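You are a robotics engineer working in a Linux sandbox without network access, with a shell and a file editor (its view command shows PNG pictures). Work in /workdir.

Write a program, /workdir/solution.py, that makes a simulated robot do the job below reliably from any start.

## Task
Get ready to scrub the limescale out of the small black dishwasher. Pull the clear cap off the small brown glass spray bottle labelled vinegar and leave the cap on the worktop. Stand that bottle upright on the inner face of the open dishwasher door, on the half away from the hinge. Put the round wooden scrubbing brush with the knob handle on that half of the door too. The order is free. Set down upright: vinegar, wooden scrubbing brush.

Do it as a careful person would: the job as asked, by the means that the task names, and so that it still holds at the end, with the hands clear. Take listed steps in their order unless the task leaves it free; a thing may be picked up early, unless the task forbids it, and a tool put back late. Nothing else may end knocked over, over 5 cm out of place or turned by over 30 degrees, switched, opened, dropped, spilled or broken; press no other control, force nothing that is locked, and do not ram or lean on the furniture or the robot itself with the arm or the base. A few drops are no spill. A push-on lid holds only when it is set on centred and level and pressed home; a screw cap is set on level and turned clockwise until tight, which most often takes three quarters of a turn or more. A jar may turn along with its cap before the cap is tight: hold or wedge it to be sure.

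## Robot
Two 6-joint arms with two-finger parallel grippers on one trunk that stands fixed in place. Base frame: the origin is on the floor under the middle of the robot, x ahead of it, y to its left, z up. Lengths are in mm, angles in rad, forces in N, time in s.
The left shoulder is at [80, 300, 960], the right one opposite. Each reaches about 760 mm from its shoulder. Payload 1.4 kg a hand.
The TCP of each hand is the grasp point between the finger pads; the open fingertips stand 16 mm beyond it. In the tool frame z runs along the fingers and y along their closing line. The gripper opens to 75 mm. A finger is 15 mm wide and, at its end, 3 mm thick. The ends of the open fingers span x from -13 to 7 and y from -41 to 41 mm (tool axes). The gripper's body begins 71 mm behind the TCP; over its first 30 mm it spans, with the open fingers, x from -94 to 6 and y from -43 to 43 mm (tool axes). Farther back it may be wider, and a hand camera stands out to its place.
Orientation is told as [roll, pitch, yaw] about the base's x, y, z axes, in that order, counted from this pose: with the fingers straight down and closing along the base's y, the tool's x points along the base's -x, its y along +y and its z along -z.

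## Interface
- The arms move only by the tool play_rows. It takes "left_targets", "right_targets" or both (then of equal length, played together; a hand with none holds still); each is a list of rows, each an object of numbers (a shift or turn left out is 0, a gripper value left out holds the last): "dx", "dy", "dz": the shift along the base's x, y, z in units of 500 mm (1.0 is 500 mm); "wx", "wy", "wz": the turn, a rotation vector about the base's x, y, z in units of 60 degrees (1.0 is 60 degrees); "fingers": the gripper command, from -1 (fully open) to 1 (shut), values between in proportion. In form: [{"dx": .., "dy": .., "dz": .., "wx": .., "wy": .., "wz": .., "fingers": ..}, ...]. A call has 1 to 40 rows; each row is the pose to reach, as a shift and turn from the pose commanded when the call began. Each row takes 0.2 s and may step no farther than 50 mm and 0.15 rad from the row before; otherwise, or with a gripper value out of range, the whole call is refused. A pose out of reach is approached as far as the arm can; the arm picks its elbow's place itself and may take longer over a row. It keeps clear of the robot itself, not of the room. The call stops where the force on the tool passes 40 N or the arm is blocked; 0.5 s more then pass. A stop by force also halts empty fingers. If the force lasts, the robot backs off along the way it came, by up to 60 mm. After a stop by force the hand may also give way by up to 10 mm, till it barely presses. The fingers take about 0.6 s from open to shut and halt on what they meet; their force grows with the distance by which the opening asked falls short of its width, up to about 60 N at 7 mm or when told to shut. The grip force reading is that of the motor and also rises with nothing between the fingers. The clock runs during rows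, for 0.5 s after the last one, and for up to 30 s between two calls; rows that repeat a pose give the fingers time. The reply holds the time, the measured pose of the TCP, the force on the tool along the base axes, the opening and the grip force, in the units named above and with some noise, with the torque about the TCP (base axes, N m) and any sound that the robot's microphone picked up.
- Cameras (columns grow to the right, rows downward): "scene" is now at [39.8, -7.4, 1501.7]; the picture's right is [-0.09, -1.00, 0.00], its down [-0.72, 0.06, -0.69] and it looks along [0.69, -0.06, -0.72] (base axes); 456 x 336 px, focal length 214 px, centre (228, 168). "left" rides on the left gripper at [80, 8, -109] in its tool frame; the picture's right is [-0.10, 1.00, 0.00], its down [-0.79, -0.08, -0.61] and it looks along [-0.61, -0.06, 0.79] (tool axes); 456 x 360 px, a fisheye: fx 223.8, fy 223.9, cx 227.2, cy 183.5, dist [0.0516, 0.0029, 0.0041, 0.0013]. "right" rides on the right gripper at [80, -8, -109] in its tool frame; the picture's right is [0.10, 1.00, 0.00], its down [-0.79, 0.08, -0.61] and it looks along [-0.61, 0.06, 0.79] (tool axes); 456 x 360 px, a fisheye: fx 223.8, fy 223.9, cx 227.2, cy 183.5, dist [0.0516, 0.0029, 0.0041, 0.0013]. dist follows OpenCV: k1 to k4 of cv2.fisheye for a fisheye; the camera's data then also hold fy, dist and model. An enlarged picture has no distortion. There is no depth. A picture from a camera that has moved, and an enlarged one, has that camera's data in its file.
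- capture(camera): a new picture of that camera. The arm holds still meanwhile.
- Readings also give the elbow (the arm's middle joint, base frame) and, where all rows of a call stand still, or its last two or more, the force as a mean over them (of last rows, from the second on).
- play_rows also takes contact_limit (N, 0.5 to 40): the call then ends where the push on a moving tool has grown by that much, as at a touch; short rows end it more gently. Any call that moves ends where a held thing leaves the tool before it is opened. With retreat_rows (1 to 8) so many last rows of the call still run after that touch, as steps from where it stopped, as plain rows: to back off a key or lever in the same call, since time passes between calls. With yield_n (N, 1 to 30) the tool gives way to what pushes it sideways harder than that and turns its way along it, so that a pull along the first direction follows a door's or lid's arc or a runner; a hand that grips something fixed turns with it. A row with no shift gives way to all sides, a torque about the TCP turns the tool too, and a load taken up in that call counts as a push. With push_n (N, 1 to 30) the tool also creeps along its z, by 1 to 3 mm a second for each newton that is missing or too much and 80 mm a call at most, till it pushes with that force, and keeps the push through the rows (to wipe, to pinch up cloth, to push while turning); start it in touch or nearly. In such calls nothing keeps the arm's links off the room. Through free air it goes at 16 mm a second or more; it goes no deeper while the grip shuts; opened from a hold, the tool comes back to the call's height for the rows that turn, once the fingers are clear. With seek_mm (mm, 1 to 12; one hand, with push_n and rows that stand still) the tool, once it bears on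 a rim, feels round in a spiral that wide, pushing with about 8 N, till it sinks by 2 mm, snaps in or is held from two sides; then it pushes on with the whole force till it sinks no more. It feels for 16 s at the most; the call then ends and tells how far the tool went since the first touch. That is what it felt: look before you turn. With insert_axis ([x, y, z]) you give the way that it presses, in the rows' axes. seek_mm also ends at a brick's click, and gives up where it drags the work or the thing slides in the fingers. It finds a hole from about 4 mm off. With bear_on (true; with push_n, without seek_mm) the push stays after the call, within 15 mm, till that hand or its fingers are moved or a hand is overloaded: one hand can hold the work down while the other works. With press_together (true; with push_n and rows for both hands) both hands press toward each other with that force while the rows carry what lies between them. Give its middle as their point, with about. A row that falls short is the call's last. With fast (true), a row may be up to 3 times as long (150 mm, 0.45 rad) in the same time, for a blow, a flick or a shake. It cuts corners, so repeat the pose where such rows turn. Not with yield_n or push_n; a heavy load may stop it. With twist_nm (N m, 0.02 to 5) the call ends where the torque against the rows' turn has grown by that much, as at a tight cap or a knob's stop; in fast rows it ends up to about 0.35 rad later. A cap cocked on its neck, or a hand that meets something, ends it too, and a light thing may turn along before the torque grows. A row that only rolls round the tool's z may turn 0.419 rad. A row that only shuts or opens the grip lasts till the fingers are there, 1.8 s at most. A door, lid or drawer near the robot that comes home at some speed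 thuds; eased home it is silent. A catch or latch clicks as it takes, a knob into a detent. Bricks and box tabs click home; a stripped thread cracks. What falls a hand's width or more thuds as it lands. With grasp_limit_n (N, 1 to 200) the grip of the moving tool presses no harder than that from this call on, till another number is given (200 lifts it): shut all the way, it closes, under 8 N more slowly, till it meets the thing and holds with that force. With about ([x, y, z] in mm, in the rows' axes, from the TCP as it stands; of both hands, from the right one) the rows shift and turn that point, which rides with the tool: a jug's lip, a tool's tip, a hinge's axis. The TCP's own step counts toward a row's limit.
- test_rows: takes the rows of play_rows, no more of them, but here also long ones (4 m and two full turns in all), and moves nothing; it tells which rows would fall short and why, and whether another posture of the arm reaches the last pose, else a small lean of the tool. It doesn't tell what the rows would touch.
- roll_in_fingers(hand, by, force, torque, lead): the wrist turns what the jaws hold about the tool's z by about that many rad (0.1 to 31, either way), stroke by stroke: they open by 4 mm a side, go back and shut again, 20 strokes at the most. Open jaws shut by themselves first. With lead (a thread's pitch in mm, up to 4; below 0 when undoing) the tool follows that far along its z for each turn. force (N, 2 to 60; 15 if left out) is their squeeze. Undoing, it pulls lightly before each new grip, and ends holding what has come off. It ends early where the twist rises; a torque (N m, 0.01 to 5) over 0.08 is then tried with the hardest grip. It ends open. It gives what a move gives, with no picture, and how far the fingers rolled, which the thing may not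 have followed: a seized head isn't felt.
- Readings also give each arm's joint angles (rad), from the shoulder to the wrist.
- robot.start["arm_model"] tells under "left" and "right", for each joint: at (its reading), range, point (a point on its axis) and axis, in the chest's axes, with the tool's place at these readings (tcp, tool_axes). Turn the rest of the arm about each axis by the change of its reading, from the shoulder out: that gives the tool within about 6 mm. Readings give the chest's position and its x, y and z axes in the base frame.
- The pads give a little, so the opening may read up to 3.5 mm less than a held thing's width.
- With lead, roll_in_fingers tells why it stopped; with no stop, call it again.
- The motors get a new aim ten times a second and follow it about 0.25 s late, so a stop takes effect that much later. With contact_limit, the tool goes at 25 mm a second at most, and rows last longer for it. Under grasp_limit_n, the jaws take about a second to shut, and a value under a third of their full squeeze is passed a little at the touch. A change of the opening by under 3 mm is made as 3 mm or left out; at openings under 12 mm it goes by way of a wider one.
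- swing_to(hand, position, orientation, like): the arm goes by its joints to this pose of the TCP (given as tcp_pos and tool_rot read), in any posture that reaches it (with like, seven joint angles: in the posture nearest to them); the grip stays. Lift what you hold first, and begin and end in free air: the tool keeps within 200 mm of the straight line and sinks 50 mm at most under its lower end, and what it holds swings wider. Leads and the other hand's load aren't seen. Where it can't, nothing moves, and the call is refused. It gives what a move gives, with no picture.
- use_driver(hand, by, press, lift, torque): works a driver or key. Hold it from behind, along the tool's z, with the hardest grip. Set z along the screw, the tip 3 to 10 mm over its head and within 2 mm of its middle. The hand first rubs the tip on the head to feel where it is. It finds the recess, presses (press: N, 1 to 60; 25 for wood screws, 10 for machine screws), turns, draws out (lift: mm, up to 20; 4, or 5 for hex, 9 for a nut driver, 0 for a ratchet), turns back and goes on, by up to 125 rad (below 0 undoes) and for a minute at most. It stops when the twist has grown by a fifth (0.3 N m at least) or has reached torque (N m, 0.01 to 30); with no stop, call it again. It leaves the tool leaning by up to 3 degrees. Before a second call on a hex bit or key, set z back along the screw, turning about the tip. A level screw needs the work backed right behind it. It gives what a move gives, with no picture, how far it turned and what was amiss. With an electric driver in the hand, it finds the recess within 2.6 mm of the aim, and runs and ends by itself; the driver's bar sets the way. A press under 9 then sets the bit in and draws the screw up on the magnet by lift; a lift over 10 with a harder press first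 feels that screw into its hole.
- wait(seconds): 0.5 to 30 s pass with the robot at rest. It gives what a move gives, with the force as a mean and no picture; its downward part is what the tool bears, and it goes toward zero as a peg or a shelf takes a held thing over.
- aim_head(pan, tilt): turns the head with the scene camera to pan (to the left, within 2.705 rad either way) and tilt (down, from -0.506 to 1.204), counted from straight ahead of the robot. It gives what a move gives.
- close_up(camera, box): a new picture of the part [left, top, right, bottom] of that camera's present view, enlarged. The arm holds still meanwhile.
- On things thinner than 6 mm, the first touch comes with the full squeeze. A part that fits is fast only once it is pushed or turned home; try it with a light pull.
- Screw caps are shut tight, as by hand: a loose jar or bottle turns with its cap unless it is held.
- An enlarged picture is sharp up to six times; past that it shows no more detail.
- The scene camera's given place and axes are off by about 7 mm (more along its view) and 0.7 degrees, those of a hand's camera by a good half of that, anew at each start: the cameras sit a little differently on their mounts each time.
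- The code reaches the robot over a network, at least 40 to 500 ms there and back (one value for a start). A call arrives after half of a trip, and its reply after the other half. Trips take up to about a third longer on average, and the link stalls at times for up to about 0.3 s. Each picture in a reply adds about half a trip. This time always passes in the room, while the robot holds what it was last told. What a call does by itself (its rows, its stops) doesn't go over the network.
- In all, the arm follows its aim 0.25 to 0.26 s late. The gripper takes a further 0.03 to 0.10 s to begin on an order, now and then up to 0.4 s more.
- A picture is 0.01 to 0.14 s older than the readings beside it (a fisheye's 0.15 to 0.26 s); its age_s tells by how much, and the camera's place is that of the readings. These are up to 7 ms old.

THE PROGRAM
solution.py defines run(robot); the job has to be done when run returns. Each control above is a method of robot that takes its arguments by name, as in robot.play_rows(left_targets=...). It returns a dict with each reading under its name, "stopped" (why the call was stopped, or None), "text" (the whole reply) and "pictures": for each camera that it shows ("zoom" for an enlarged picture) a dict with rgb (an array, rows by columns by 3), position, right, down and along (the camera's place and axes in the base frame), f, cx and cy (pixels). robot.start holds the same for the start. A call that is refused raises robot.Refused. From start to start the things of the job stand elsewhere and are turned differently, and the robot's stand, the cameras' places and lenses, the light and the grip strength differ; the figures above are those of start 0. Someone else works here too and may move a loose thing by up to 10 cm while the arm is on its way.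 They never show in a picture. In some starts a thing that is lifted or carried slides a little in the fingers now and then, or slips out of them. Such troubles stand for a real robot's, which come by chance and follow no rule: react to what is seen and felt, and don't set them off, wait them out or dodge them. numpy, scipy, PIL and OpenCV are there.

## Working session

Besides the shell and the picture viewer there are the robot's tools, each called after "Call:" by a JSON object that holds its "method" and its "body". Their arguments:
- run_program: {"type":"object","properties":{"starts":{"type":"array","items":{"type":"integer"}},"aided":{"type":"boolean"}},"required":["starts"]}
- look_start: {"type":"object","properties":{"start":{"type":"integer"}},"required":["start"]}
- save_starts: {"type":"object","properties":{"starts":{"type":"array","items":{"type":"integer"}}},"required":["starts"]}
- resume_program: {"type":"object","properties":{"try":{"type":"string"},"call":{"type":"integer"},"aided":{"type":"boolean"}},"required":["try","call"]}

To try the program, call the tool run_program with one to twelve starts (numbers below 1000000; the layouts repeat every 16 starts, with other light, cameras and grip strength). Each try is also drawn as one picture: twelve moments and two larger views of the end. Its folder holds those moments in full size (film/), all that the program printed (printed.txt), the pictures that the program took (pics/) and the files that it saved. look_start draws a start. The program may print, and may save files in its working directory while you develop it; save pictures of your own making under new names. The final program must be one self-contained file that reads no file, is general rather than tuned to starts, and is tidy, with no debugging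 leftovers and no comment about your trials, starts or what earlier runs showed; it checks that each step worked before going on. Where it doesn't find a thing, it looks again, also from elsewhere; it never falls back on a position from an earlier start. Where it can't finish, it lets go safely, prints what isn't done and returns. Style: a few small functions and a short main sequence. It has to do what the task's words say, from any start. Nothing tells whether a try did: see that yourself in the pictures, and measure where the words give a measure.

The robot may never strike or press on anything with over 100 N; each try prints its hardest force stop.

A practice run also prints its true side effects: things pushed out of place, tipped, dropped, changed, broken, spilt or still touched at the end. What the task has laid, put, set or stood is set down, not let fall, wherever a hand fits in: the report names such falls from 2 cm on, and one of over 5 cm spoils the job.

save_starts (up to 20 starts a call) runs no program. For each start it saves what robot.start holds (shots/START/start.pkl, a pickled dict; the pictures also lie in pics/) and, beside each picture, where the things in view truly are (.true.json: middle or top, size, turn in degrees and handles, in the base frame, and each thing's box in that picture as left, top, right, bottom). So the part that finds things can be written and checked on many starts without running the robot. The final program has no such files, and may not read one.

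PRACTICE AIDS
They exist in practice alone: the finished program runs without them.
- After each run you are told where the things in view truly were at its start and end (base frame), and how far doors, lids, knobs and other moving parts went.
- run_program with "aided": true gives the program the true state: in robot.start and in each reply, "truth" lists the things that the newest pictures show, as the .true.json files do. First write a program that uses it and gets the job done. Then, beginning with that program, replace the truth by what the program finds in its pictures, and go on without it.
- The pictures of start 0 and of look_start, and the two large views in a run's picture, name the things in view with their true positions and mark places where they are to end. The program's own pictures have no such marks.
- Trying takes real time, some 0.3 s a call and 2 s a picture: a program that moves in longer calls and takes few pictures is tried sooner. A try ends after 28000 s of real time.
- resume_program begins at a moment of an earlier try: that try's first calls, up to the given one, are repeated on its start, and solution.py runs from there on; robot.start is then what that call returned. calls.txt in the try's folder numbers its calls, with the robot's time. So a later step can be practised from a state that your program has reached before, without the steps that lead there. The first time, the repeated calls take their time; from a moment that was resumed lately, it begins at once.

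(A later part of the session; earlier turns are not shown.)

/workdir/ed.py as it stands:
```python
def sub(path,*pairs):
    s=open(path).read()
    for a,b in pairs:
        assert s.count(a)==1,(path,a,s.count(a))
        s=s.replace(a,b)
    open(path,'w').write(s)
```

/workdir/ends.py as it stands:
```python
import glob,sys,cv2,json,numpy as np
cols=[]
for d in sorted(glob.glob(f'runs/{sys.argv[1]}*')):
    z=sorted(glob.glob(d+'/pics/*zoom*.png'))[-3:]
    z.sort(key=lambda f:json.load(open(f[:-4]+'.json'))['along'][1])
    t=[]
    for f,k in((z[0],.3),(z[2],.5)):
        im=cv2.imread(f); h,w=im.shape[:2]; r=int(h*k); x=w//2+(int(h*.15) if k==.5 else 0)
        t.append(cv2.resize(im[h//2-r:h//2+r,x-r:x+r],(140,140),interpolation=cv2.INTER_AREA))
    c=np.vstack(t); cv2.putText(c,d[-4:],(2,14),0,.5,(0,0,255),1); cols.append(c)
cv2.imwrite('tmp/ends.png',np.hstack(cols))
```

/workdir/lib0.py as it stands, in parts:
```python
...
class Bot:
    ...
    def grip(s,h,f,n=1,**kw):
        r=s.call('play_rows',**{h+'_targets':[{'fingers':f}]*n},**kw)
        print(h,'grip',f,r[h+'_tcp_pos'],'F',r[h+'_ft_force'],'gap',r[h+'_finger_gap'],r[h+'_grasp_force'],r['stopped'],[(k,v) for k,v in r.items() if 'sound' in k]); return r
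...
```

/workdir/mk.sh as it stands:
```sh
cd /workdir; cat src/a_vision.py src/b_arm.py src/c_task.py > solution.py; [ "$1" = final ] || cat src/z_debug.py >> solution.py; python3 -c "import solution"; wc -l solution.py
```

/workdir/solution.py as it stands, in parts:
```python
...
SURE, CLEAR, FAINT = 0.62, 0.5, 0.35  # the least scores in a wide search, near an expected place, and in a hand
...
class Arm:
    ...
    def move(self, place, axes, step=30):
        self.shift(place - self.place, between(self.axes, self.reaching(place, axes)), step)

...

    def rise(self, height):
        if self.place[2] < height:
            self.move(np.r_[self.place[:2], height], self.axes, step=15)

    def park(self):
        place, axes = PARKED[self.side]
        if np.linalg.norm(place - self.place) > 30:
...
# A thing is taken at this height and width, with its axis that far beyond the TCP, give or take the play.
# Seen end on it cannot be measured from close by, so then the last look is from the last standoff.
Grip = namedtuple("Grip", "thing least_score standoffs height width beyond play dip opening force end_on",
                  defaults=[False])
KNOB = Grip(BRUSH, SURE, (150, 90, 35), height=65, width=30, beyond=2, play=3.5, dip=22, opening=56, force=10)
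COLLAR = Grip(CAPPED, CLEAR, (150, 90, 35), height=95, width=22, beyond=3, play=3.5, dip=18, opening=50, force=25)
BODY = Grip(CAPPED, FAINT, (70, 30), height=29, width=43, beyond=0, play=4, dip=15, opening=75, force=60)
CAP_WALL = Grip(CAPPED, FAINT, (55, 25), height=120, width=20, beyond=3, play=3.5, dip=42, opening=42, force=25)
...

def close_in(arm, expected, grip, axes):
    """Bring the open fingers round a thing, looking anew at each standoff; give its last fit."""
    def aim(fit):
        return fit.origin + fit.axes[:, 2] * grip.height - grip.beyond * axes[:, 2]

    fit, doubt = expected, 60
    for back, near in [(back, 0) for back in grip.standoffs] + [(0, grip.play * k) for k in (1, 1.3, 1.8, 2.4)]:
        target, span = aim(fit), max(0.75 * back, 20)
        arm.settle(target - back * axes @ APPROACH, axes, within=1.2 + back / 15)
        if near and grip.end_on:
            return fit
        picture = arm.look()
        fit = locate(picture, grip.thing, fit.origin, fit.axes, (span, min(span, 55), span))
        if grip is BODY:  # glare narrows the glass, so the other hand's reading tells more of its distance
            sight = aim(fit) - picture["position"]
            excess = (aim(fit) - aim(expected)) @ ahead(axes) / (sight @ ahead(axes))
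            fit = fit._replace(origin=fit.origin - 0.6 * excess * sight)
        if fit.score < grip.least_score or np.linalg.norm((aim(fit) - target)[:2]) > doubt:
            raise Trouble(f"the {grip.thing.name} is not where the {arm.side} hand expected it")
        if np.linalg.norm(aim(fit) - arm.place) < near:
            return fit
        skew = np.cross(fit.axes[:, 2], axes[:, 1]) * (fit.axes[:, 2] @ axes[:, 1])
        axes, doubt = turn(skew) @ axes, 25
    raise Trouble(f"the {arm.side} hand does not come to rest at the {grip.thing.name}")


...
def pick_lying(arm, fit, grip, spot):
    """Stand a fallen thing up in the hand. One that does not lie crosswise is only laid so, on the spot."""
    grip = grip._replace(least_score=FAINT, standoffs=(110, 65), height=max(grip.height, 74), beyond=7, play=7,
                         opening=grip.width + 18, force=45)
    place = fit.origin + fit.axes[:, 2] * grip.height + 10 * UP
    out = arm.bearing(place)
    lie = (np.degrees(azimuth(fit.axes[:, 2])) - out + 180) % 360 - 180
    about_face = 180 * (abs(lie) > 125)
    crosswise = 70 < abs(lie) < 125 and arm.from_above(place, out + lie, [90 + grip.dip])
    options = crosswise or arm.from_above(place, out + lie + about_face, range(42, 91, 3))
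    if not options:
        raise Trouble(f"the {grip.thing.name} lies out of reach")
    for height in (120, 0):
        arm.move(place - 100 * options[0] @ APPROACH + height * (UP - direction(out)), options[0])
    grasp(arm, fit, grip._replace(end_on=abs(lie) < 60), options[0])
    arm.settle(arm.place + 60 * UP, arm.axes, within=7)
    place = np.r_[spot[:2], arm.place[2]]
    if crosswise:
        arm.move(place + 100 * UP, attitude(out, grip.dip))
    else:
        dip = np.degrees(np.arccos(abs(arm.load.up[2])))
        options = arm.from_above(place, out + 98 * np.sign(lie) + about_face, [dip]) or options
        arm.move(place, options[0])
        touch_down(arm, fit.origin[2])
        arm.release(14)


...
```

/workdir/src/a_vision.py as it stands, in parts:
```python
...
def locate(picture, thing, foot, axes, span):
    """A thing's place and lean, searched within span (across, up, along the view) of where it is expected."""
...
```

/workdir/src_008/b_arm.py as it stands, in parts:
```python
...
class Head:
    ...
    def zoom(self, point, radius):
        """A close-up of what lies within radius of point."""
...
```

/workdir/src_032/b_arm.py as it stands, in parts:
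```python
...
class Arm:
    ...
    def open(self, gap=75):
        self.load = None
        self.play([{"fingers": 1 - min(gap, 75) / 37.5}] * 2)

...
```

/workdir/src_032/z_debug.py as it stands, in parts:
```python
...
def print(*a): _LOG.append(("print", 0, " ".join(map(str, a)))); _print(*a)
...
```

```bash
cd /workdir && cat > tmp/sc3.py <<'EOF'
exec(open('/workdir/tmp/sc2.py').read().split("for last in")[0])
R=pickle.load(open('/workdir/tmp/R.pkl','rb'))
def lp(run,e):
    c=dict(e[3]); f=sorted(f for f in glob.glob(f'/workdir/runs/{run}/pics/*.png') if '/000_' not in f)[c['k']]; c['rgb']=cv2.imread(f)[...,::-1].copy(); c['file']=f; return c
key=('uncap','CAPPE',3)
for run,e,_ in R[key]:
    prev=[q for r,q,_ in R[key[:2]+(key[2]-1,)] if r==run and q[1]<e[1]][-1]
    p=lp(run,e); f=S.locate(p,S.CAPPED,e[5],prev[4][1],(8,8,8))
    if abs(f.score-e[4][2])>.05:
        g=S.locate(p,S.CAPPED,e[5],prev[4][1],(20,20,20))
        print(run,p['file'],e[5],e[4][0],round(e[4][2],2),f.origin,round(f.score,2),g.origin,round(g.score,2), p['position'], json.load(open(p['file'][:-4]+'.json'))['position'])
EOF
python3 tmp/sc3.py; cat ed.py
```

```text
029_start1614 /workdir/runs/029_start1614/pics/264_right.png [ 269.2  -10.8 1034.4] [ 269.6  -12.  1033.8] 0.68 [ 266.3   -4.  1023.4] 0.45 [ 265.9    1.7 1018.5] 0.55 [ 286.2 -163.5 1167.4] [287.5, -180.4, 1189.1]
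def sub(path,*pairs):
    s=open(path).read()
    for a,b in pairs:
        assert s.count(a)==1,(path,a,s.count(a))
        s=s.replace(a,b)
    open(path,'w').write(s)
```

```bash
cd /workdir && python3 - <<'EOF'
from ed import sub
import glob
def where(t): return [f for f in glob.glob('src/[abc]_*.py') if t in open(f).read()][0]
sub(where('def rise'),
("""    def rise(self, height):
        if self.place[2] < height:
            self.move(np.r_[self.place[:2], height], self.axes, step=15)
""","""    def rise(self, height):
        \"\"\"Go up to a height. An outstretched arm sways, so it is drawn in on the way.\"\"\"
        out = (self.place - self.base)[:2]
        if self.place[2] < height:
            self.move(np.r_[self.base[:2] + out * min(1, 650 / np.linalg.norm(out)), height], self.axes, step=15)
"""))
sub(where('def close_in'),
("""# Seen end on it cannot be measured from close by, so then the last look is from the last standoff.
Grip = namedtuple("Grip", "thing least_score standoffs height width beyond play dip opening force end_on",
                  defaults=[False])
""","""# Between the fingers it is searched for within span. Seen end on it cannot be measured there,
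# so then the last look is from the last standoff.
Grip = namedtuple("Grip", "thing least_score standoffs height width beyond play dip opening force span end_on",
                  defaults=[8, False])
"""),
("dip=15, opening=75, force=60)","dip=15, opening=75, force=60, span=20)"),
("""        target, span = aim(fit), max(0.75 * back, 20)
""","""        target, span = aim(fit), max(0.75 * back, grip.span)
        least_score = max(grip.least_score - 0.1 * bool(near), FAINT)  # close by, it overfills the picture
"""),
("if fit.score < grip.least_score or","if fit.score < least_score or"),
("opening=grip.width + 18, force=45)","opening=grip.width + 18, force=45, span=20)"))
EOF
sh mk.sh final && diff tmp/final_032.py solution.py; awk 'length>120' solution.py; cp -r src src_038
```

```text
774 solution.py
383a384,385
>         """Go up to a height. An outstretched arm sways, so it is drawn in on the way."""
>         out = (self.place - self.base)[:2]
385c387
<             self.move(np.r_[self.place[:2], height], self.axes, step=15)
---
>             self.move(np.r_[self.base[:2] + out * min(1, 650 / np.linalg.norm(out)), height], self.axes, step=15)
449,451c451,454
< # Seen end on it cannot be measured from close by, so then the last look is from the last standoff.
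< Grip = namedtuple("Grip", "thing least_score standoffs height width beyond play dip opening force end_on",
<                   defaults=[False])
---
> # Between the fingers it is searched for within span. Seen end on it cannot be measured there,
> # so then the last look is from the last standoff.
> Grip = namedtuple("Grip", "thing least_score standoffs height width beyond play dip opening force span end_on",
>                   defaults=[8, False])
454c457
< BODY = Grip(CAPPED, FAINT, (70, 30), height=29, width=43, beyond=0, play=4, dip=15, opening=75, force=60)
---
> BODY = Grip(CAPPED, FAINT, (70, 30), height=29, width=43, beyond=0, play=4, dip=15, opening=75, force=60, span=20)
466c469,470
<         target, span = aim(fit), max(0.75 * back, 20)
---
>         target, span = aim(fit), max(0.75 * back, grip.span)
>         least_score = max(grip.least_score - 0.1 * bool(near), FAINT)  # close by, it overfills the picture
476c480
<         if fit.score < grip.least_score or np.linalg.norm((aim(fit) - target)[:2]) > doubt:
---
>         if fit.score < least_score or np.linalg.norm((aim(fit) - target)[:2]) > doubt:
559c563
<                          opening=grip.width + 18, force=45)
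---
>                          opening=grip.width + 18, force=45, span=20)
```

Call:
{"method": "run_program", "body": {"starts": [4810,4811,4812,4813,4814,4815,4800,4801]}}

```text
start 4810: the program ran to its end; ended at 307 s after 199 calls; force stops 0; side effects: none; picture: runs/038_start4810/film.png
truly, at the start (base frame, mm): vinegar mister middle [756.0, -61.0, 915.0], turned -134.0 degrees; open dishwasher door top [455.0, 301.0, 1008.0], turned 0.0 degrees; wooden scrubbing brush middle [500.0, -100.0, 907.0], turned 0.0 degrees; dishwasher door middle [531.0, 300.0, 987.0], turned to 89.0 degrees (shut 0.0, open 89.0); top kitchen unit drawer middle [723.0, -275.0, 733.0], slid to 0.0 (shut 0.0, open 655.0); spray arm middle [745.0, -420.0, 868.0], turned 84.0 degrees; second kitchen unit drawer middle [723.0, -275.0, 600.0], slid to 0.0 (shut 0.0, open 655.0); nail brush middle [815.0, -430.0, 877.0], turned 88.0 degrees; vinegar mister cap middle [756.0, -61.0, 978.0], turned -134.0 degrees; vinegar mister button middle [756.0, -61.0, 981.0], slid to -0.0 (shut 0.0, open 4.0)
truly, at the end (base frame, mm): vinegar mister middle [441.0, 355.0, 1064.0], turned 31.0 degrees; open dishwasher door top [455.0, 301.0, 1008.0], turned 0.0 degrees; wooden scrubbing brush middle [432.0, 237.0, 1055.0], turned 42.0 degrees; vinegar mister button middle [442.0, 355.0, 1129.0], slid to -0.0 (shut 0.0, open 4.0); dishwasher door middle [531.0, 301.0, 987.0], turned to 89.0 degrees (shut 0.0, open 89.0); spray arm middle [745.0, -420.0, 868.0], turned 84.0 degrees; sponge middle [730.0, -620.0, 876.0]
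truly, parts that move: dishwasher door turns from 0 (shut) to 89 (open) degrees: 89 at the start, 89 to 89 on the way, 89 at the end; top kitchen unit drawer slides from 0 (shut) to 655 (open) mm: 0 at the start, 0 to 0 on the way, 0 at the end; second kitchen unit drawer slides from 0 (shut) to 655 (open) mm: 0 at the start, 0 to 0 on the way, 0 at the end; vinegar mister button slides from 0 (shut) to 4 (open) mm: -0 at the start, -0 to -0 on the way, -0 at the end; start key slides from 0 (shut) to 2 (open) mm: -0 at the start, -0 to -0 on the way, -0 at the end; power key slides from 0 (shut) to 2 (open) mm: -0 at the start, -0 to -0 on the way, -0 at the end; sign slider slides from 0 (shut) to 58 (open) mm: 0 at the start, 0 to 0 on the way, 0 at the end; tub light button slides from 0 (shut) to 2 (open) mm: -0 at the start, -0 to -0 on the way, -0 at the end
Trouble: the brush is not where the right hand expected it

start 4811: the program ran to its end; ended at 250 s after 183 calls; force stops 0; side effects: none; picture: runs/038_start4811/film.png
truly, at the start (base frame, mm): vinegar mister middle [549.0, -177.0, 915.0], turned -2.0 degrees; open dishwasher door top [455.0, 301.0, 1008.0], turned 0.0 degrees; wooden scrubbing brush middle [500.0, -100.0, 907.0], turned 0.0 degrees; vinegar mister cap middle [549.0, -177.0, 978.0], turned -2.0 degrees; vinegar mister button middle [549.0, -177.0, 981.0], slid to -0.0 (shut 0.0, open 4.0); dishwasher door middle [531.0, 300.0, 987.0], turned to 89.0 degrees (shut 0.0, open 89.0); top kitchen unit drawer middle [723.0, -275.0, 733.0], slid to 0.0 (shut 0.0, open 655.0); spray arm middle [745.0, -420.0, 868.0], turned 84.0 degrees; second kitchen unit drawer middle [723.0, -275.0, 600.0], slid to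 0.0 (shut 0.0, open 655.0); nail brush middle [815.0, -430.0, 877.0], turned 88.0 degrees
truly, at the end (base frame, mm): vinegar mister middle [428.0, 367.0, 1064.0], turned 172.0 degrees; open dishwasher door top [455.0, 301.0, 1008.0], turned 0.0 degrees; wooden scrubbing brush middle [444.0, 243.0, 1055.0], turned 27.0 degrees; vinegar mister button middle [429.0, 367.0, 1130.0], slid to -0.0 (shut 0.0, open 4.0); dishwasher door middle [531.0, 301.0, 987.0], turned to 89.0 degrees (shut 0.0, open 89.0); spray arm middle [745.0, -420.0, 868.0], turned 84.0 degrees; sponge middle [730.0, -620.0, 876.0]
truly, parts that move: vinegar mister button slides from 0 (shut) to 4 (open) mm: -0 at the start, -0 to -0 on the way, -0 at the end; dishwasher door turns from 0 (shut) to 89 (open) degrees: 89 at the start, 89 to 89 on the way, 89 at the end; top kitchen unit drawer slides from 0 (shut) to 655 (open) mm: 0 at the start, 0 to 0 on the way, 0 at the end; second kitchen unit drawer slides from 0 (shut) to 655 (open) mm: 0 at the start, 0 to 0 on the way, 0 at the end; start key slides from 0 (shut) to 2 (open) mm: -0 at the start, -0 to -0 on the way, -0 at the end; power key slides from 0 (shut) to 2 (open) mm: -0 at the start, -0 to -0 on the way, -0 at the end; sign slider slides from 0 (shut) to 58 (open) mm: 0 at the start, 0 to 0 on the way, 0 at the end; tub light button slides from 0 (shut) to 2 (open) mm: -0 at the start, -0 to -0 on the way, -0 at the end

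start 4812: the program ran to its end; ended at 377 s after 258 calls; force stops 0; side effects: none; picture: runs/038_start4812/film.png
truly, at the start (base frame, mm): vinegar mister middle [758.0, -261.0, 915.0], turned -136.0 degrees; open dishwasher door top [555.0, 201.0, 1008.0], turned 0.0 degrees; wooden scrubbing brush middle [600.0, -200.0, 907.0], turned 0.0 degrees; dishwasher door middle [631.0, 200.0, 987.0], turned to 89.0 degrees (shut 0.0, open 89.0)
truly, at the end (base frame, mm): vinegar mister middle [545.0, 243.0, 1063.0], turned -151.0 degrees; open dishwasher door top [555.0, 201.0, 1008.0], turned 0.0 degrees; wooden scrubbing brush middle [539.0, 124.0, 1055.0], turned 31.0 degrees; vinegar mister button middle [546.0, 243.0, 1129.0], slid to -0.0 (shut 0.0, open 4.0); potted plant middle [374.0, 859.0, 1185.0], turned 0.0 degrees; vinegar mister cap middle [592.0, -209.0, 874.0], turned 25.0 degrees
truly, parts that move: dishwasher door turns from 0 (shut) to 89 (open) degrees: 89 at the start, 89 to 89 on the way, 89 at the end; vinegar mister button slides from 0 (shut) to 4 (open) mm: -0 at the start, -0 to -0 on the way, -0 at the end; start key slides from 0 (shut) to 2 (open) mm: -0 at the start, -0 to -0 on the way, -0 at the end; power key slides from 0 (shut) to 2 (open) mm: -0 at the start, -0 to -0 on the way, -0 at the end; top kitchen unit drawer slides from 0 (shut) to 655 (open) mm: 0 at the start, 0 to 0 on the way, 0 at the end; second kitchen unit drawer slides from 0 (shut) to 655 (open) mm: 0 at the start, 0 to 0 on the way, 0 at the end; sign slider slides from 0 (shut) to 58 (open) mm: 0 at the start, 0 to 0 on the way, 0 at the end; tub light button slides from 0 (shut) to 2 (open) mm: -0 at the start, -0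 to -0 on the way, -0 at the end
Trouble: the capped bottle slipped out of the right hand

start 4813: the program ran to its end; ended at 248 s after 167 calls; force stops 0; side effects: none; picture: runs/038_start4813/film.png
truly, at the start (base frame, mm): vinegar mister middle [567.0, -274.0, 915.0], turned 101.0 degrees; open dishwasher door top [505.0, 201.0, 1008.0], turned 0.0 degrees; wooden scrubbing brush middle [550.0, -200.0, 907.0], turned 0.0 degrees; dishwasher door middle [581.0, 200.0, 987.0], turned to 89.0 degrees (shut 0.0, open 89.0); top kitchen unit drawer middle [773.0, -375.0, 733.0], slid to 0.0 (shut 0.0, open 655.0)
truly, at the end (base frame, mm): vinegar mister middle [500.0, 263.0, 1063.0], turned -83.0 degrees; open dishwasher door top [505.0, 201.0, 1008.0], turned 0.0 degrees; wooden scrubbing brush middle [492.0, 140.0, 1055.0], turned 44.0 degrees; vinegar mister button middle [501.0, 263.0, 1129.0], slid to -0.0 (shut 0.0, open 4.0); potted plant middle [324.0, 859.0, 1185.0], turned 0.0 degrees; dishwasher door middle [581.0, 201.0, 987.0], turned to 89.0 degrees (shut 0.0, open 89.0)
truly, parts that move: dishwasher door turns from 0 (shut) to 89 (open) degrees: 89 at the start, 89 to 89 on the way, 89 at the end; top kitchen unit drawer slides from 0 (shut) to 655 (open) mm: 0 at the start, 0 to 0 on the way, 0 at the end; vinegar mister button slides from 0 (shut) to 4 (open) mm: -0 at the start, -0 to -0 on the way, -0 at the end; start key slides from 0 (shut) to 2 (open) mm: -0 at the start, -0 to -0 on the way, -0 at the end; power key slides from 0 (shut) to 2 (open) mm: -0 at the start, -0 to -0 on the way, -0 at the end; second kitchen unit drawer slides from 0 (shut) to 655 (open) mm: 0 at the start, 0 to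 0 on the way, 0 at the end; sign slider slides from 0 (shut) to 58 (open) mm: 0 at the start, 0 to 0 on the way, 0 at the end; tub light button slides from 0 (shut) to 2 (open) mm: -0 at the start, -0 to -0 on the way, -0 at the end

start 4814: the program ran to its end; ended at 268 s after 180 calls; force stops 0; side effects: none; picture: runs/038_start4814/film.png
truly, at the start (base frame, mm): vinegar mister middle [669.0, -316.0, 915.0], turned 23.0 degrees; open dishwasher door top [555.0, 151.0, 1008.0], turned 0.0 degrees; wooden scrubbing brush middle [600.0, -250.0, 907.0], turned 0.0 degrees; vinegar mister cap middle [669.0, -316.0, 978.0], turned 23.0 degrees; vinegar mister button middle [669.0, -316.0, 981.0], slid to -0.0 (shut 0.0, open 4.0); dishwasher door middle [631.0, 150.0, 987.0], turned to 89.0 degrees (shut 0.0, open 89.0)
truly, at the end (base frame, mm): vinegar mister middle [544.0, 207.0, 1064.0], turned -155.0 degrees; open dishwasher door top [555.0, 151.0, 1008.0], turned 0.0 degrees; wooden scrubbing brush middle [540.0, 93.0, 1055.0], turned 31.0 degrees; potted plant middle [374.0, 809.0, 1185.0], turned 0.0 degrees; vinegar mister button middle [545.0, 207.0, 1129.0], slid to -0.0 (shut 0.0, open 4.0); vinegar mister cap middle [608.0, -250.0, 874.0], turned 24.0 degrees; mixing bowl middle [20.0, 820.0, 1136.0], turned 0.0 degrees
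truly, parts that move: vinegar mister button slides from 0 (shut) to 4 (open) mm: -0 at the start, -0 to -0 on the way, -0 at the end; dishwasher door turns from 0 (shut) to 89 (open) degrees: 89 at the start, 89 to 89 on the way, 89 at the end; start key slides from 0 (shut) to 2 (open) mm: -0 at the start, -0 to -0 on the way, -0 at the end; power key slides from 0 (shut) to 2 (open) mm: -0 at the start, -0 to -0 on the way, -0 at the end; top kitchen unit drawer slides from 0 (shut) to 655 (open) mm: 0 at the start, 0 to 0 on the way, 0 at the end; second kitchen unit drawer slides from 0 (shut) to 655 (open) mm: 0 at the start, 0 to 0 on the way, 0 at the end; sign slider slides from 0 (shut) to 58 (open) mm: 0 at the start, 0 to 0 on the way, 0 at the end; tub light button slides from 0 (shut) to 2 (open) mm: -0 at the start, -0 to -0 on the way, -0 at the end

start 4815: the program ran to its end; ended at 283 s after 176 calls; force stops 0; side effects: none; picture: runs/038_start4815/film.png
truly, at the start (base frame, mm): vinegar mister middle [620.0, -229.0, 915.0], turned -12.0 degrees; open dishwasher door top [555.0, 251.0, 1008.0], turned 0.0 degrees; wooden scrubbing brush middle [600.0, -150.0, 907.0], turned 0.0 degrees; vinegar mister cap middle [620.0, -229.0, 978.0], turned -12.0 degrees; vinegar mister button middle [620.0, -229.0, 981.0], slid to -0.0 (shut 0.0, open 4.0); dishwasher door middle [631.0, 250.0, 987.0], turned to 89.0 degrees (shut 0.0, open 89.0)
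truly, at the end (base frame, mm): vinegar mister middle [550.0, 310.0, 1063.0], turned 159.0 degrees; open dishwasher door top [555.0, 251.0, 1008.0], turned 0.0 degrees; wooden scrubbing brush middle [556.0, 188.0, 1055.0], turned 56.0 degrees; vinegar mister button middle [551.0, 310.0, 1129.0], slid to -0.0 (shut 0.0, open 4.0); dishwasher door middle [631.0, 251.0, 987.0], turned to 89.0 degrees (shut 0.0, open 89.0); potted plant middle [374.0, 909.0, 1185.0], turned 0.0 degrees
truly, parts that move: vinegar mister button slides from 0 (shut) to 4 (open) mm: -0 at the start, -0 to -0 on the way, -0 at the end; dishwasher door turns from 0 (shut) to 89 (open) degrees: 89 at the start, 89 to 89 on the way, 89 at the end; start key slides from 0 (shut) to 2 (open) mm: -0 at the start, -0 to -0 on the way, -0 at the end; power key slides from 0 (shut) to 2 (open) mm: -0 at the start, -0 to -0 on the way, -0 at the end; top kitchen unit drawer slides from 0 (shut) to 655 (open) mm: 0 at the start, 0 to 0 on the way, 0 at the end; second kitchen unit drawer slides from 0 (shut) to 655 (open) mm: 0 at the start, 0 to 0 on the way, 0 at the end; sign slider slides from 0 (shut) to 58 (open) mm: 0 at the start, 0 to 0 on the way, 0 at the end; tub light button slides from 0 (shut) to 2 (open) mm: -0 at the start, -0 to -0 on the way, -0 at the end

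start 4800: the program ran to its end; ended at 282 s after 195 calls; force stops 0; side effects: none; picture: runs/038_start4800/film.png
truly, at the start (base frame, mm): vinegar mister middle [757.0, -175.0, 915.0], turned -176.0 degrees; open dishwasher door top [555.0, 201.0, 1008.0], turned 0.0 degrees; wooden scrubbing brush middle [600.0, -200.0, 907.0], turned 0.0 degrees; dishwasher door middle [631.0, 200.0, 987.0], turned to 89.0 degrees (shut 0.0, open 89.0)
truly, at the end (base frame, mm): vinegar mister middle [553.0, 254.0, 1063.0], turned -13.0 degrees; open dishwasher door top [555.0, 201.0, 1008.0], turned 0.0 degrees; wooden scrubbing brush middle [547.0, 139.0, 1055.0], turned 32.0 degrees; vinegar mister button middle [554.0, 254.0, 1129.0], slid to -0.0 (shut 0.0, open 4.0); potted plant middle [374.0, 859.0, 1185.0], turned 0.0 degrees
truly, parts that move: dishwasher door turns from 0 (shut) to 89 (open) degrees: 89 at the start, 89 to 89 on the way, 89 at the end; vinegar mister button slides from 0 (shut) to 4 (open) mm: -0 at the start, -0 to -0 on the way, -0 at the end; top kitchen unit drawer slides from 0 (shut) to 655 (open) mm: 0 at the start, 0 to 0 on the way, 0 at the end; start key slides from 0 (shut) to 2 (open) mm: -0 at the start, -0 to -0 on the way, -0 at the end; power key slides from 0 (shut) to 2 (open) mm: -0 at the start, -0 to -0 on the way, -0 at the end; second kitchen unit drawer slides from 0 (shut) to 655 (open) mm: 0 at the start, 0 to 0 on the way, 0 at the end; sign slider slides from 0 (shut) to 58 (open) mm: 0 at the start, 0 to 0 on the way, 0 at the end; tub light button slides from 0 (shut) to 2 (open) mm: -0 at the start, -0 to -0 on the way, -0 at the end

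start 4801: the program ran to its end; ended at 280 s after 177 calls; force stops 0; side effects: none; picture: runs/038_start4801/film.png
truly, at the start (base frame, mm): vinegar mister middle [651.0, -243.0, 915.0], turned 86.0 degrees; open dishwasher door top [555.0, 251.0, 1008.0], turned 0.0 degrees; wooden scrubbing brush middle [600.0, -150.0, 907.0], turned 0.0 degrees; vinegar mister cap middle [651.0, -243.0, 978.0], turned 86.0 degrees; vinegar mister button middle [651.0, -243.0, 981.0], slid to -0.0 (shut 0.0, open 4.0); dishwasher door middle [631.0, 250.0, 987.0], turned to 89.0 degrees (shut 0.0, open 89.0)
truly, at the end (base frame, mm): vinegar mister middle [560.0, 307.0, 1063.0], turned -95.0 degrees; open dishwasher door top [555.0, 251.0, 1008.0], turned 0.0 degrees; wooden scrubbing brush middle [554.0, 181.0, 1055.0], turned 27.0 degrees; vinegar mister button middle [561.0, 307.0, 1129.0], slid to -0.0 (shut 0.0, open 4.0); dishwasher door middle [631.0, 251.0, 987.0], turned to 89.0 degrees (shut 0.0, open 89.0); potted plant middle [374.0, 909.0, 1185.0], turned 0.0 degrees
truly, parts that move: vinegar mister button slides from 0 (shut) to 4 (open) mm: -0 at the start, -0 to -0 on the way, -0 at the end; dishwasher door turns from 0 (shut) to 89 (open) degrees: 89 at the start, 89 to 89 on the way, 89 at the end; top kitchen unit drawer slides from 0 (shut) to 655 (open) mm: 0 at the start, 0 to 0 on the way, 0 at the end; start key slides from 0 (shut) to 2 (open) mm: -0 at the start, -0 to -0 on the way, -0 at the end; power key slides from 0 (shut) to 2 (open) mm: -0 at the start, -0 to -0 on the way, -0 at the end; second kitchen unit drawer slides from 0 (shut) to 655 (open) mm: 0 at the start, 0 to 0 on the way, 0 at the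 end; sign slider slides from 0 (shut) to 58 (open) mm: 0 at the start, 0 to 0 on the way, 0 at the end; tub light button slides from 0 (shut) to 2 (open) mm: -0 at the start, -0 to -0 on the way, -0 at the end
```

Call:
{"method": "run_program", "body": {"starts": [4802,4803,4804,4805,4806,4807,4808,4809]}}

```text
start 4802: the program ran to its end; ended at 259 s after 185 calls; force stops 0; side effects: none; picture: runs/039_start4802/film.png
truly, at the start (base frame, mm): vinegar mister middle [681.0, -214.0, 915.0], turned -37.0 degrees; open dishwasher door top [555.0, 201.0, 1008.0], turned 0.0 degrees; wooden scrubbing brush middle [600.0, -200.0, 907.0], turned 0.0 degrees; start key middle [533.0, 97.0, 966.0], slid to -0.0 (shut 0.0, open 2.0); dishwasher door middle [631.0, 200.0, 987.0], turned to 89.0 degrees (shut 0.0, open 89.0)
truly, at the end (base frame, mm): vinegar mister middle [540.0, 263.0, 1064.0], turned 135.0 degrees; open dishwasher door top [555.0, 201.0, 1008.0], turned 0.0 degrees; wooden scrubbing brush middle [547.0, 140.0, 1055.0], turned 31.0 degrees; vinegar mister button middle [541.0, 263.0, 1129.0], slid to -0.0 (shut 0.0, open 4.0); potted plant middle [374.0, 859.0, 1185.0], turned 0.0 degrees
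truly, parts that move: start key slides from 0 (shut) to 2 (open) mm: -0 at the start, -0 to -0 on the way, -0 at the end; dishwasher door turns from 0 (shut) to 89 (open) degrees: 89 at the start, 89 to 89 on the way, 89 at the end; vinegar mister button slides from 0 (shut) to 4 (open) mm: -0 at the start, -0 to -0 on the way, -0 at the end; top kitchen unit drawer slides from 0 (shut) to 655 (open) mm: 0 at the start, 0 to 0 on the way, 0 at the end; power key slides from 0 (shut) to 2 (open) mm: -0 at the start, -0 to -0 on the way, -0 at the end; second kitchen unit drawer slides from 0 (shut) to 655 (open) mm: 0 at the start, 0 to 0 on the way, 0 at the end; sign slider slides from 0 (shut) to 58 (open) mm: 0 at the start, 0 to 0 on the way, 0 at the end; tub light button slides from 0 (shut) to 2 (open) mm: -0 at the start, -0 to -0 on the way, -0 at the end

start 4803: the program ran to its end; ended at 248 s after 167 calls; force stops 0; side effects: none; picture: runs/039_start4803/film.png
truly, at the start (base frame, mm): vinegar mister middle [657.0, -323.0, 915.0], turned 118.0 degrees; open dishwasher door top [605.0, 151.0, 1008.0], turned 0.0 degrees; wooden scrubbing brush middle [650.0, -250.0, 907.0], turned 0.0 degrees; vinegar mister cap middle [657.0, -323.0, 978.0], turned 118.0 degrees; vinegar mister button middle [657.0, -323.0, 981.0], slid to -0.0 (shut 0.0, open 4.0); dishwasher door middle [681.0, 150.0, 987.0], turned to 89.0 degrees (shut 0.0, open 89.0)
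truly, at the end (base frame, mm): vinegar mister middle [594.0, 208.0, 1064.0], turned -60.0 degrees; open dishwasher door top [605.0, 151.0, 1008.0], turned 0.0 degrees; wooden scrubbing brush middle [606.0, 83.0, 1055.0], turned 45.0 degrees; potted plant middle [424.0, 809.0, 1185.0], turned 0.0 degrees; mixing bowl middle [70.0, 820.0, 1136.0], turned 0.0 degrees; vinegar mister button middle [595.0, 208.0, 1129.0], slid to -0.0 (shut 0.0, open 4.0); vinegar mister cap middle [651.0, -253.0, 874.0], turned 107.0 degrees; bowl lid middle [64.0, 822.0, 1208.0], turned 0.0 degrees
truly, parts that move: vinegar mister button slides from 0 (shut) to 4 (open) mm: -0 at the start, -0 to -0 on the way, -0 at the end; dishwasher door turns from 0 (shut) to 89 (open) degrees: 89 at the start, 89 to 89 on the way, 89 at the end; start key slides from 0 (shut) to 2 (open) mm: -0 at the start, -0 to -0 on the way, -0 at the end; power key slides from 0 (shut) to 2 (open) mm: -0 at the start, -0 to -0 on the way, -0 at the end; top kitchen unit drawer slides from 0 (shut) to 655 (open) mm: 0 at the start, 0 to 0 on the way, 0 at the end; second kitchen unit drawer slides from 0 (shut) to 655 (open) mm: 0 at the start, 0 to 0 on the way, 0 at the end; sign slider slides from 0 (shut) to 58 (open) mm: 0 at the start, 0 to 0 on the way, 0 at the end; tub light button slides from 0 (shut) to 2 (open) mm: -0 at the start, -0 to -0 on the way, -0 at the end

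start 4804: the program ran to its end; ended at 281 s after 189 calls; force stops 0; side effects: none; picture: runs/039_start4804/film.png
truly, at the start (base frame, mm): vinegar mister middle [742.0, -309.0, 915.0], turned -51.0 degrees; open dishwasher door top [555.0, 201.0, 1008.0], turned 0.0 degrees; wooden scrubbing brush middle [600.0, -200.0, 907.0], turned 0.0 degrees; dishwasher door middle [631.0, 200.0, 987.0], turned to 89.0 degrees (shut 0.0, open 89.0); vinegar mister cap middle [742.0, -309.0, 978.0], turned -51.0 degrees; vinegar mister button middle [742.0, -309.0, 981.0], slid to -0.0 (shut 0.0, open 4.0)
truly, at the end (base frame, mm): vinegar mister middle [543.0, 253.0, 1064.0], turned 128.0 degrees; open dishwasher door top [555.0, 201.0, 1008.0], turned 0.0 degrees; wooden scrubbing brush middle [542.0, 139.0, 1055.0], turned 31.0 degrees; vinegar mister button middle [544.0, 253.0, 1129.0], slid to -0.0 (shut 0.0, open 4.0); potted plant middle [374.0, 859.0, 1185.0], turned 0.0 degrees; vinegar mister cap middle [612.0, -201.0, 874.0], turned -44.0 degrees
truly, parts that move: dishwasher door turns from 0 (shut) to 89 (open) degrees: 89 at the start, 89 to 89 on the way, 89 at the end; vinegar mister button slides from 0 (shut) to 4 (open) mm: -0 at the start, -0 to -0 on the way, -0 at the end; start key slides from 0 (shut) to 2 (open) mm: -0 at the start, -0 to -0 on the way, -0 at the end; power key slides from 0 (shut) to 2 (open) mm: -0 at the start, -0 to -0 on the way, -0 at the end; top kitchen unit drawer slides from 0 (shut) to 655 (open) mm: 0 at the start, 0 to 0 on the way, 0 at the end; second kitchen unit drawer slides from 0 (shut) to 655 (open) mm: 0 at the start, 0 to 0 on the way, 0 at the end; sign slider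 slides from 0 (shut) to 58 (open) mm: 0 at the start, 0 to 0 on the way, 0 at the end; tub light button slides from 0 (shut) to 2 (open) mm: -0 at the start, -0 to -0 on the way, -0 at the end

start 4805: the program ran to its end; ended at 259 s after 168 calls; force stops 0; side effects: none; picture: runs/039_start4805/film.png
truly, at the start (base frame, mm): vinegar mister middle [654.0, -128.0, 915.0], turned -27.0 degrees; open dishwasher door top [555.0, 201.0, 1008.0], turned 0.0 degrees; wooden scrubbing brush middle [600.0, -200.0, 907.0], turned 0.0 degrees; vinegar mister cap middle [654.0, -128.0, 978.0], turned -27.0 degrees; vinegar mister button middle [654.0, -128.0, 981.0], slid to -0.0 (shut 0.0, open 4.0); dishwasher door middle [631.0, 200.0, 987.0], turned to 89.0 degrees (shut 0.0, open 89.0)
truly, at the end (base frame, mm): vinegar mister middle [521.0, 263.0, 1064.0], turned 134.0 degrees; open dishwasher door top [555.0, 201.0, 1008.0], turned 0.0 degrees; wooden scrubbing brush middle [526.0, 135.0, 1055.0], turned 34.0 degrees; vinegar mister button middle [522.0, 263.0, 1130.0], slid to -0.0 (shut 0.0, open 4.0); potted plant middle [374.0, 859.0, 1185.0], turned 0.0 degrees; vinegar mister cap middle [604.0, -200.0, 874.0], turned -33.0 degrees
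truly, parts that move: vinegar mister button slides from 0 (shut) to 4 (open) mm: -0 at the start, -0 to -0 on the way, -0 at the end; dishwasher door turns from 0 (shut) to 89 (open) degrees: 89 at the start, 89 to 89 on the way, 89 at the end; start key slides from 0 (shut) to 2 (open) mm: -0 at the start, -0 to -0 on the way, -0 at the end; power key slides from 0 (shut) to 2 (open) mm: -0 at the start, -0 to -0 on the way, -0 at the end; top kitchen unit drawer slides from 0 (shut) to 655 (open) mm: 0 at the start, 0 to 0 on the way, 0 at the end; second kitchen unit drawer slides from 0 (shut) to 655 (open) mm: 0 at the start, 0 to 0 on the way, 0 at the end; sign slider slides from 0 (shut) to 58 (open) mm: 0 at the start, 0 to 0 on the way, 0 at the end; tub light button slides from 0 (shut) to 2 (open) mm: -0 at the start, -0 to -0 on the way, -0 at the end

start 4806: the program ran to its end; ended at 264 s after 191 calls; force stops 0; side effects: none; picture: runs/039_start4806/film.png
truly, at the start (base frame, mm): vinegar mister middle [664.0, -227.0, 915.0], turned -86.0 degrees; open dishwasher door top [555.0, 201.0, 1008.0], turned 0.0 degrees; wooden scrubbing brush middle [600.0, -200.0, 907.0], turned 0.0 degrees; vinegar mister cap middle [664.0, -227.0, 978.0], turned -86.0 degrees; vinegar mister button middle [664.0, -227.0, 981.0], slid to -0.0 (shut 0.0, open 4.0); dishwasher door middle [631.0, 200.0, 987.0], turned to 89.0 degrees (shut 0.0, open 89.0)
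truly, at the end (base frame, mm): vinegar mister middle [556.0, 259.0, 1063.0], turned 87.0 degrees; open dishwasher door top [555.0, 201.0, 1008.0], turned 0.0 degrees; wooden scrubbing brush middle [544.0, 130.0, 1055.0], turned 33.0 degrees; vinegar mister button middle [557.0, 259.0, 1129.0], slid to -0.0 (shut 0.0, open 4.0); potted plant middle [374.0, 859.0, 1185.0], turned 0.0 degrees; vinegar mister cap middle [606.0, -199.0, 874.0], turned -83.0 degrees
truly, parts that move: vinegar mister button slides from 0 (shut) to 4 (open) mm: -0 at the start, -0 to -0 on the way, -0 at the end; dishwasher door turns from 0 (shut) to 89 (open) degrees: 89 at the start, 89 to 89 on the way, 89 at the end; top kitchen unit drawer slides from 0 (shut) to 655 (open) mm: 0 at the start, 0 to 0 on the way, 0 at the end; start key slides from 0 (shut) to 2 (open) mm: -0 at the start, -0 to -0 on the way, -0 at the end; power key slides from 0 (shut) to 2 (open) mm: -0 at the start, -0 to -0 on the way, -0 at the end; second kitchen unit drawer slides from 0 (shut) to 655 (open) mm: 0 at the start, 0 to 0 on the way, 0 at the end; tub light button slides from 0 (shut) to 2 (open) mm: -0 at the start, -0 to -0 on the way, -0 at the end; water tank slides from 0 (shut) to 200 (open) mm: 0 at the start, 0 to 0 on the way, 0 at the end

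start 4807: the program ran to its end; ended at 267 s after 186 calls; force stops 0; side effects: none; picture: runs/039_start4807/film.png
truly, at the start (base frame, mm): vinegar mister middle [626.0, -129.0, 915.0], turned 115.0 degrees; open dishwasher door top [505.0, 201.0, 1008.0], turned 0.0 degrees; wooden scrubbing brush middle [550.0, -200.0, 907.0], turned 0.0 degrees; vinegar mister cap middle [626.0, -129.0, 978.0], turned 115.0 degrees; vinegar mister button middle [626.0, -129.0, 981.0], slid to -0.0 (shut 0.0, open 4.0); dishwasher door middle [581.0, 200.0, 987.0], turned to 89.0 degrees (shut 0.0, open 89.0); herbs jar clip middle [762.0, 416.0, 787.0], turned to -0.0 degrees (shut 0.0, open 80.0); turmeric jar clip middle [766.0, 493.0, 787.0], turned to -0.0 degrees (shut 0.0, open 80.0); chilli jar clip middle [769.0, 303.0, 787.0], turned to -0.0 degrees (shut 0.0, open 80.0); top kitchen unit drawer middle [773.0, -375.0, 733.0], slid to 0.0 (shut 0.0, open 655.0); herbs jar lid middle [800.0, 429.0, 809.0], turned to -0.0 degrees (shut 0.0, open 150.0); chilli jar lid middle [800.0, 329.0, 809.0], turned to -0.0 degrees (shut 0.0, open 150.0); herbs jar middle [796.0, 428.0, 766.0], turned -70.0 degrees; turmeric jar lid middle [801.0, 513.0, 809.0], turned to -0.0 degrees (shut 0.0, open 150.0); chilli jar middle [796.0, 327.0, 766.0], turned -50.0 degrees; pepper jar clip middle [768.0, 209.0, 787.0], turned to -0.0 degrees (shut 0.0, open 80.0)
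truly, at the end (base frame, mm): vinegar mister middle [496.0, 257.0, 1063.0], turned -84.0 degrees; open dishwasher door top [505.0, 201.0, 1008.0], turned 0.0 degrees; wooden scrubbing brush middle [490.0, 142.0, 1055.0], turned 34.0 degrees; vinegar mister button middle [497.0, 257.0, 1129.0], slid to -0.0 (shut 0.0, open 4.0); potted plant middle [324.0, 859.0, 1185.0], turned 0.0 degrees; dishwasher door middle [581.0, 201.0, 987.0], turned to 89.0 degrees (shut 0.0, open 89.0)
truly, parts that move: vinegar mister button slides from 0 (shut) to 4 (open) mm: -0 at the start, -0 to -0 on the way, -0 at the end; dishwasher door turns from 0 (shut) to 89 (open) degrees: 89 at the start, 89 to 89 on the way, 89 at the end; herbs jar clip turns from 0 (shut) to 80 (open) degrees: -0 at the start, -0 to -0 on the way, -0 at the end; turmeric jar clip turns from 0 (shut) to 80 (open) degrees: -0 at the start, -0 to -0 on the way, -0 at the end; chilli jar clip turns from 0 (shut) to 80 (open) degrees: -0 at the start, -0 to -0 on the way, -0 at the end; top kitchen unit drawer slides from 0 (shut) to 655 (open) mm: 0 at the start, 0 to 0 on the way, 0 at the end; herbs jar lid turns from 0 (shut) to 150 (open) degrees: -0 at the start, -0 to -0 on the way, -0 at the end; chilli jar lid turns from 0 (shut) to 150 (open) degrees: -0 at the start, -0 to -0 on the way, -0 at the end

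start 4808: the program ran to its end; ended at 280 s after 177 calls; force stops 0; side effects: none; picture: runs/039_start4808/film.png
truly, at the start (base frame, mm): vinegar mister middle [618.0, -141.0, 915.0], turned -117.0 degrees; open dishwasher door top [455.0, 301.0, 1008.0], turned 0.0 degrees; wooden scrubbing brush middle [500.0, -100.0, 907.0], turned 0.0 degrees; vinegar mister cap middle [618.0, -141.0, 978.0], turned -117.0 degrees; vinegar mister button middle [618.0, -141.0, 981.0], slid to -0.0 (shut 0.0, open 4.0); dishwasher door middle [531.0, 300.0, 987.0], turned to 89.0 degrees (shut 0.0, open 89.0); top kitchen unit drawer middle [723.0, -275.0, 733.0], slid to 0.0 (shut 0.0, open 655.0); spray arm middle [745.0, -420.0, 868.0], turned 84.0 degrees; second kitchen unit drawer middle [723.0, -275.0, 600.0], slid to 0.0 (shut 0.0, open 655.0); nail brush middle [815.0, -430.0, 877.0], turned 88.0 degrees
truly, at the end (base frame, mm): vinegar mister middle [423.0, 362.0, 1064.0], turned 47.0 degrees; open dishwasher door top [455.0, 301.0, 1008.0], turned 0.0 degrees; wooden scrubbing brush middle [445.0, 237.0, 1055.0], turned 26.0 degrees; vinegar mister button middle [425.0, 362.0, 1130.0], slid to -0.0 (shut 0.0, open 4.0); dishwasher door middle [531.0, 301.0, 987.0], turned to 89.0 degrees (shut 0.0, open 89.0); spray arm middle [745.0, -420.0, 868.0], turned 84.0 degrees; sponge middle [730.0, -620.0, 876.0]
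truly, parts that move: vinegar mister button slides from 0 (shut) to 4 (open) mm: -0 at the start, -0 to -0 on the way, -0 at the end; dishwasher door turns from 0 (shut) to 89 (open) degrees: 89 at the start, 89 to 89 on the way, 89 at the end; top kitchen unit drawer slides from 0 (shut) to 655 (open) mm: 0 at the start, 0 to 0 on the way, 0 at the end; second kitchen unit drawer slides from 0 (shut) to 655 (open) mm: 0 at the start, 0 to 0 on the way, 0 at the end; start key slides from 0 (shut) to 2 (open) mm: -0 at the start, -0 to -0 on the way, -0 at the end; power key slides from 0 (shut) to 2 (open) mm: -0 at the start, -0 to -0 on the way, -0 at the end; sign slider slides from 0 (shut) to 58 (open) mm: 0 at the start, 0 to 0 on the way, 0 at the end; tub light button slides from 0 (shut) to 2 (open) mm: -0 at the start, -0 to -0 on the way, -0 at the end

start 4809: the program ran to its end; ended at 264 s after 180 calls; force stops 0; side effects: none; picture: runs/039_start4809/film.png
truly, at the start (base frame, mm): vinegar mister middle [630.0, -84.0, 915.0], turned -161.0 degrees; open dishwasher door top [555.0, 251.0, 1008.0], turned 0.0 degrees; wooden scrubbing brush middle [600.0, -150.0, 907.0], turned 0.0 degrees; vinegar mister cap middle [630.0, -84.0, 978.0], turned -161.0 degrees; vinegar mister button middle [630.0, -84.0, 981.0], slid to -0.0 (shut 0.0, open 4.0); dishwasher door middle [631.0, 250.0, 987.0], turned to 89.0 degrees (shut 0.0, open 89.0)
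truly, at the end (base frame, mm): vinegar mister middle [536.0, 315.0, 1064.0], turned -2.0 degrees; open dishwasher door top [555.0, 251.0, 1008.0], turned 0.0 degrees; wooden scrubbing brush middle [556.0, 206.0, 1055.0], turned 35.0 degrees; vinegar mister button middle [537.0, 315.0, 1130.0], slid to -0.0 (shut 0.0, open 4.0); potted plant middle [374.0, 909.0, 1185.0], turned 0.0 degrees; dishwasher door middle [631.0, 251.0, 987.0], turned to 89.0 degrees (shut 0.0, open 89.0)
truly, parts that move: vinegar mister button slides from 0 (shut) to 4 (open) mm: -0 at the start, -0 to -0 on the way, -0 at the end; dishwasher door turns from 0 (shut) to 89 (open) degrees: 89 at the start, 89 to 89 on the way, 89 at the end; top kitchen unit drawer slides from 0 (shut) to 655 (open) mm: 0 at the start, 0 to 0 on the way, 0 at the end; start key slides from 0 (shut) to 2 (open) mm: -0 at the start, -0 to -0 on the way, -0 at the end; power key slides from 0 (shut) to 2 (open) mm: -0 at the start, -0 to -0 on the way, -0 at the end; second kitchen unit drawer slides from 0 (shut) to 655 (open) mm: 0 at the start, 0 to 0 on the way, 0 at the end; sign slider slides from 0 (shut) to 58 (open) mm: 0 at the start, 0 to 0 on the way, 0 at the end; tub light button slides from 0 (shut) to 2 (open) mm: -0 at the start, -0 to -0 on the way, -0 at the end
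```

```bash
cd /workdir && python3 ends.py 038 && cp tmp/ends.png tmp/e1.png && python3 ends.py 039 && python3 - <<'EOF'
import cv2,glob,numpy as np
a,b=cv2.imread('tmp/e1.png'),cv2.imread('tmp/ends.png')
z=sorted(glob.glob('runs/038_start4812/pics/*zoom.png')); print([f[-12:-9] for f in z])
row=np.hstack([cv2.resize(cv2.imread(f),(280,206),interpolation=cv2.INTER_AREA) for f in z[4:8]])
cv2.imwrite('tmp/all.png',np.vstack([a,b,row]))
EOF
cmp solution.py runs/039_start4809/solution.py && cmp solution.py runs/038_start4800/solution.py && echo "solution.py is the tested file"; grep -n -i -E "debug|pickle|truth|open\(\"" solution.py; cat runs/03[89]*/printed.txt
```

```text
['016', '019', '025', '061', '064', '070', '092', '095', '144', '147', '286', '289', '292']
solution.py is the tested file
Trouble: the brush is not where the right hand expected it
Trouble: the capped bottle slipped out of the right hand
```

View /workdir/tmp/all.png

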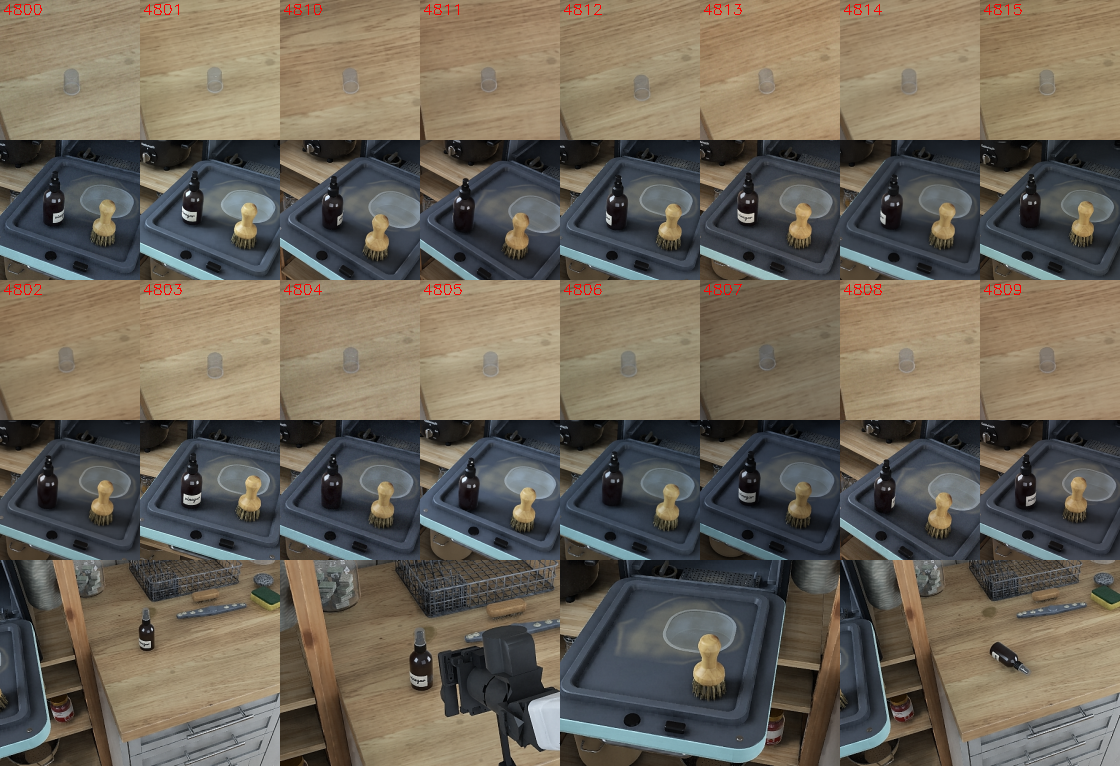

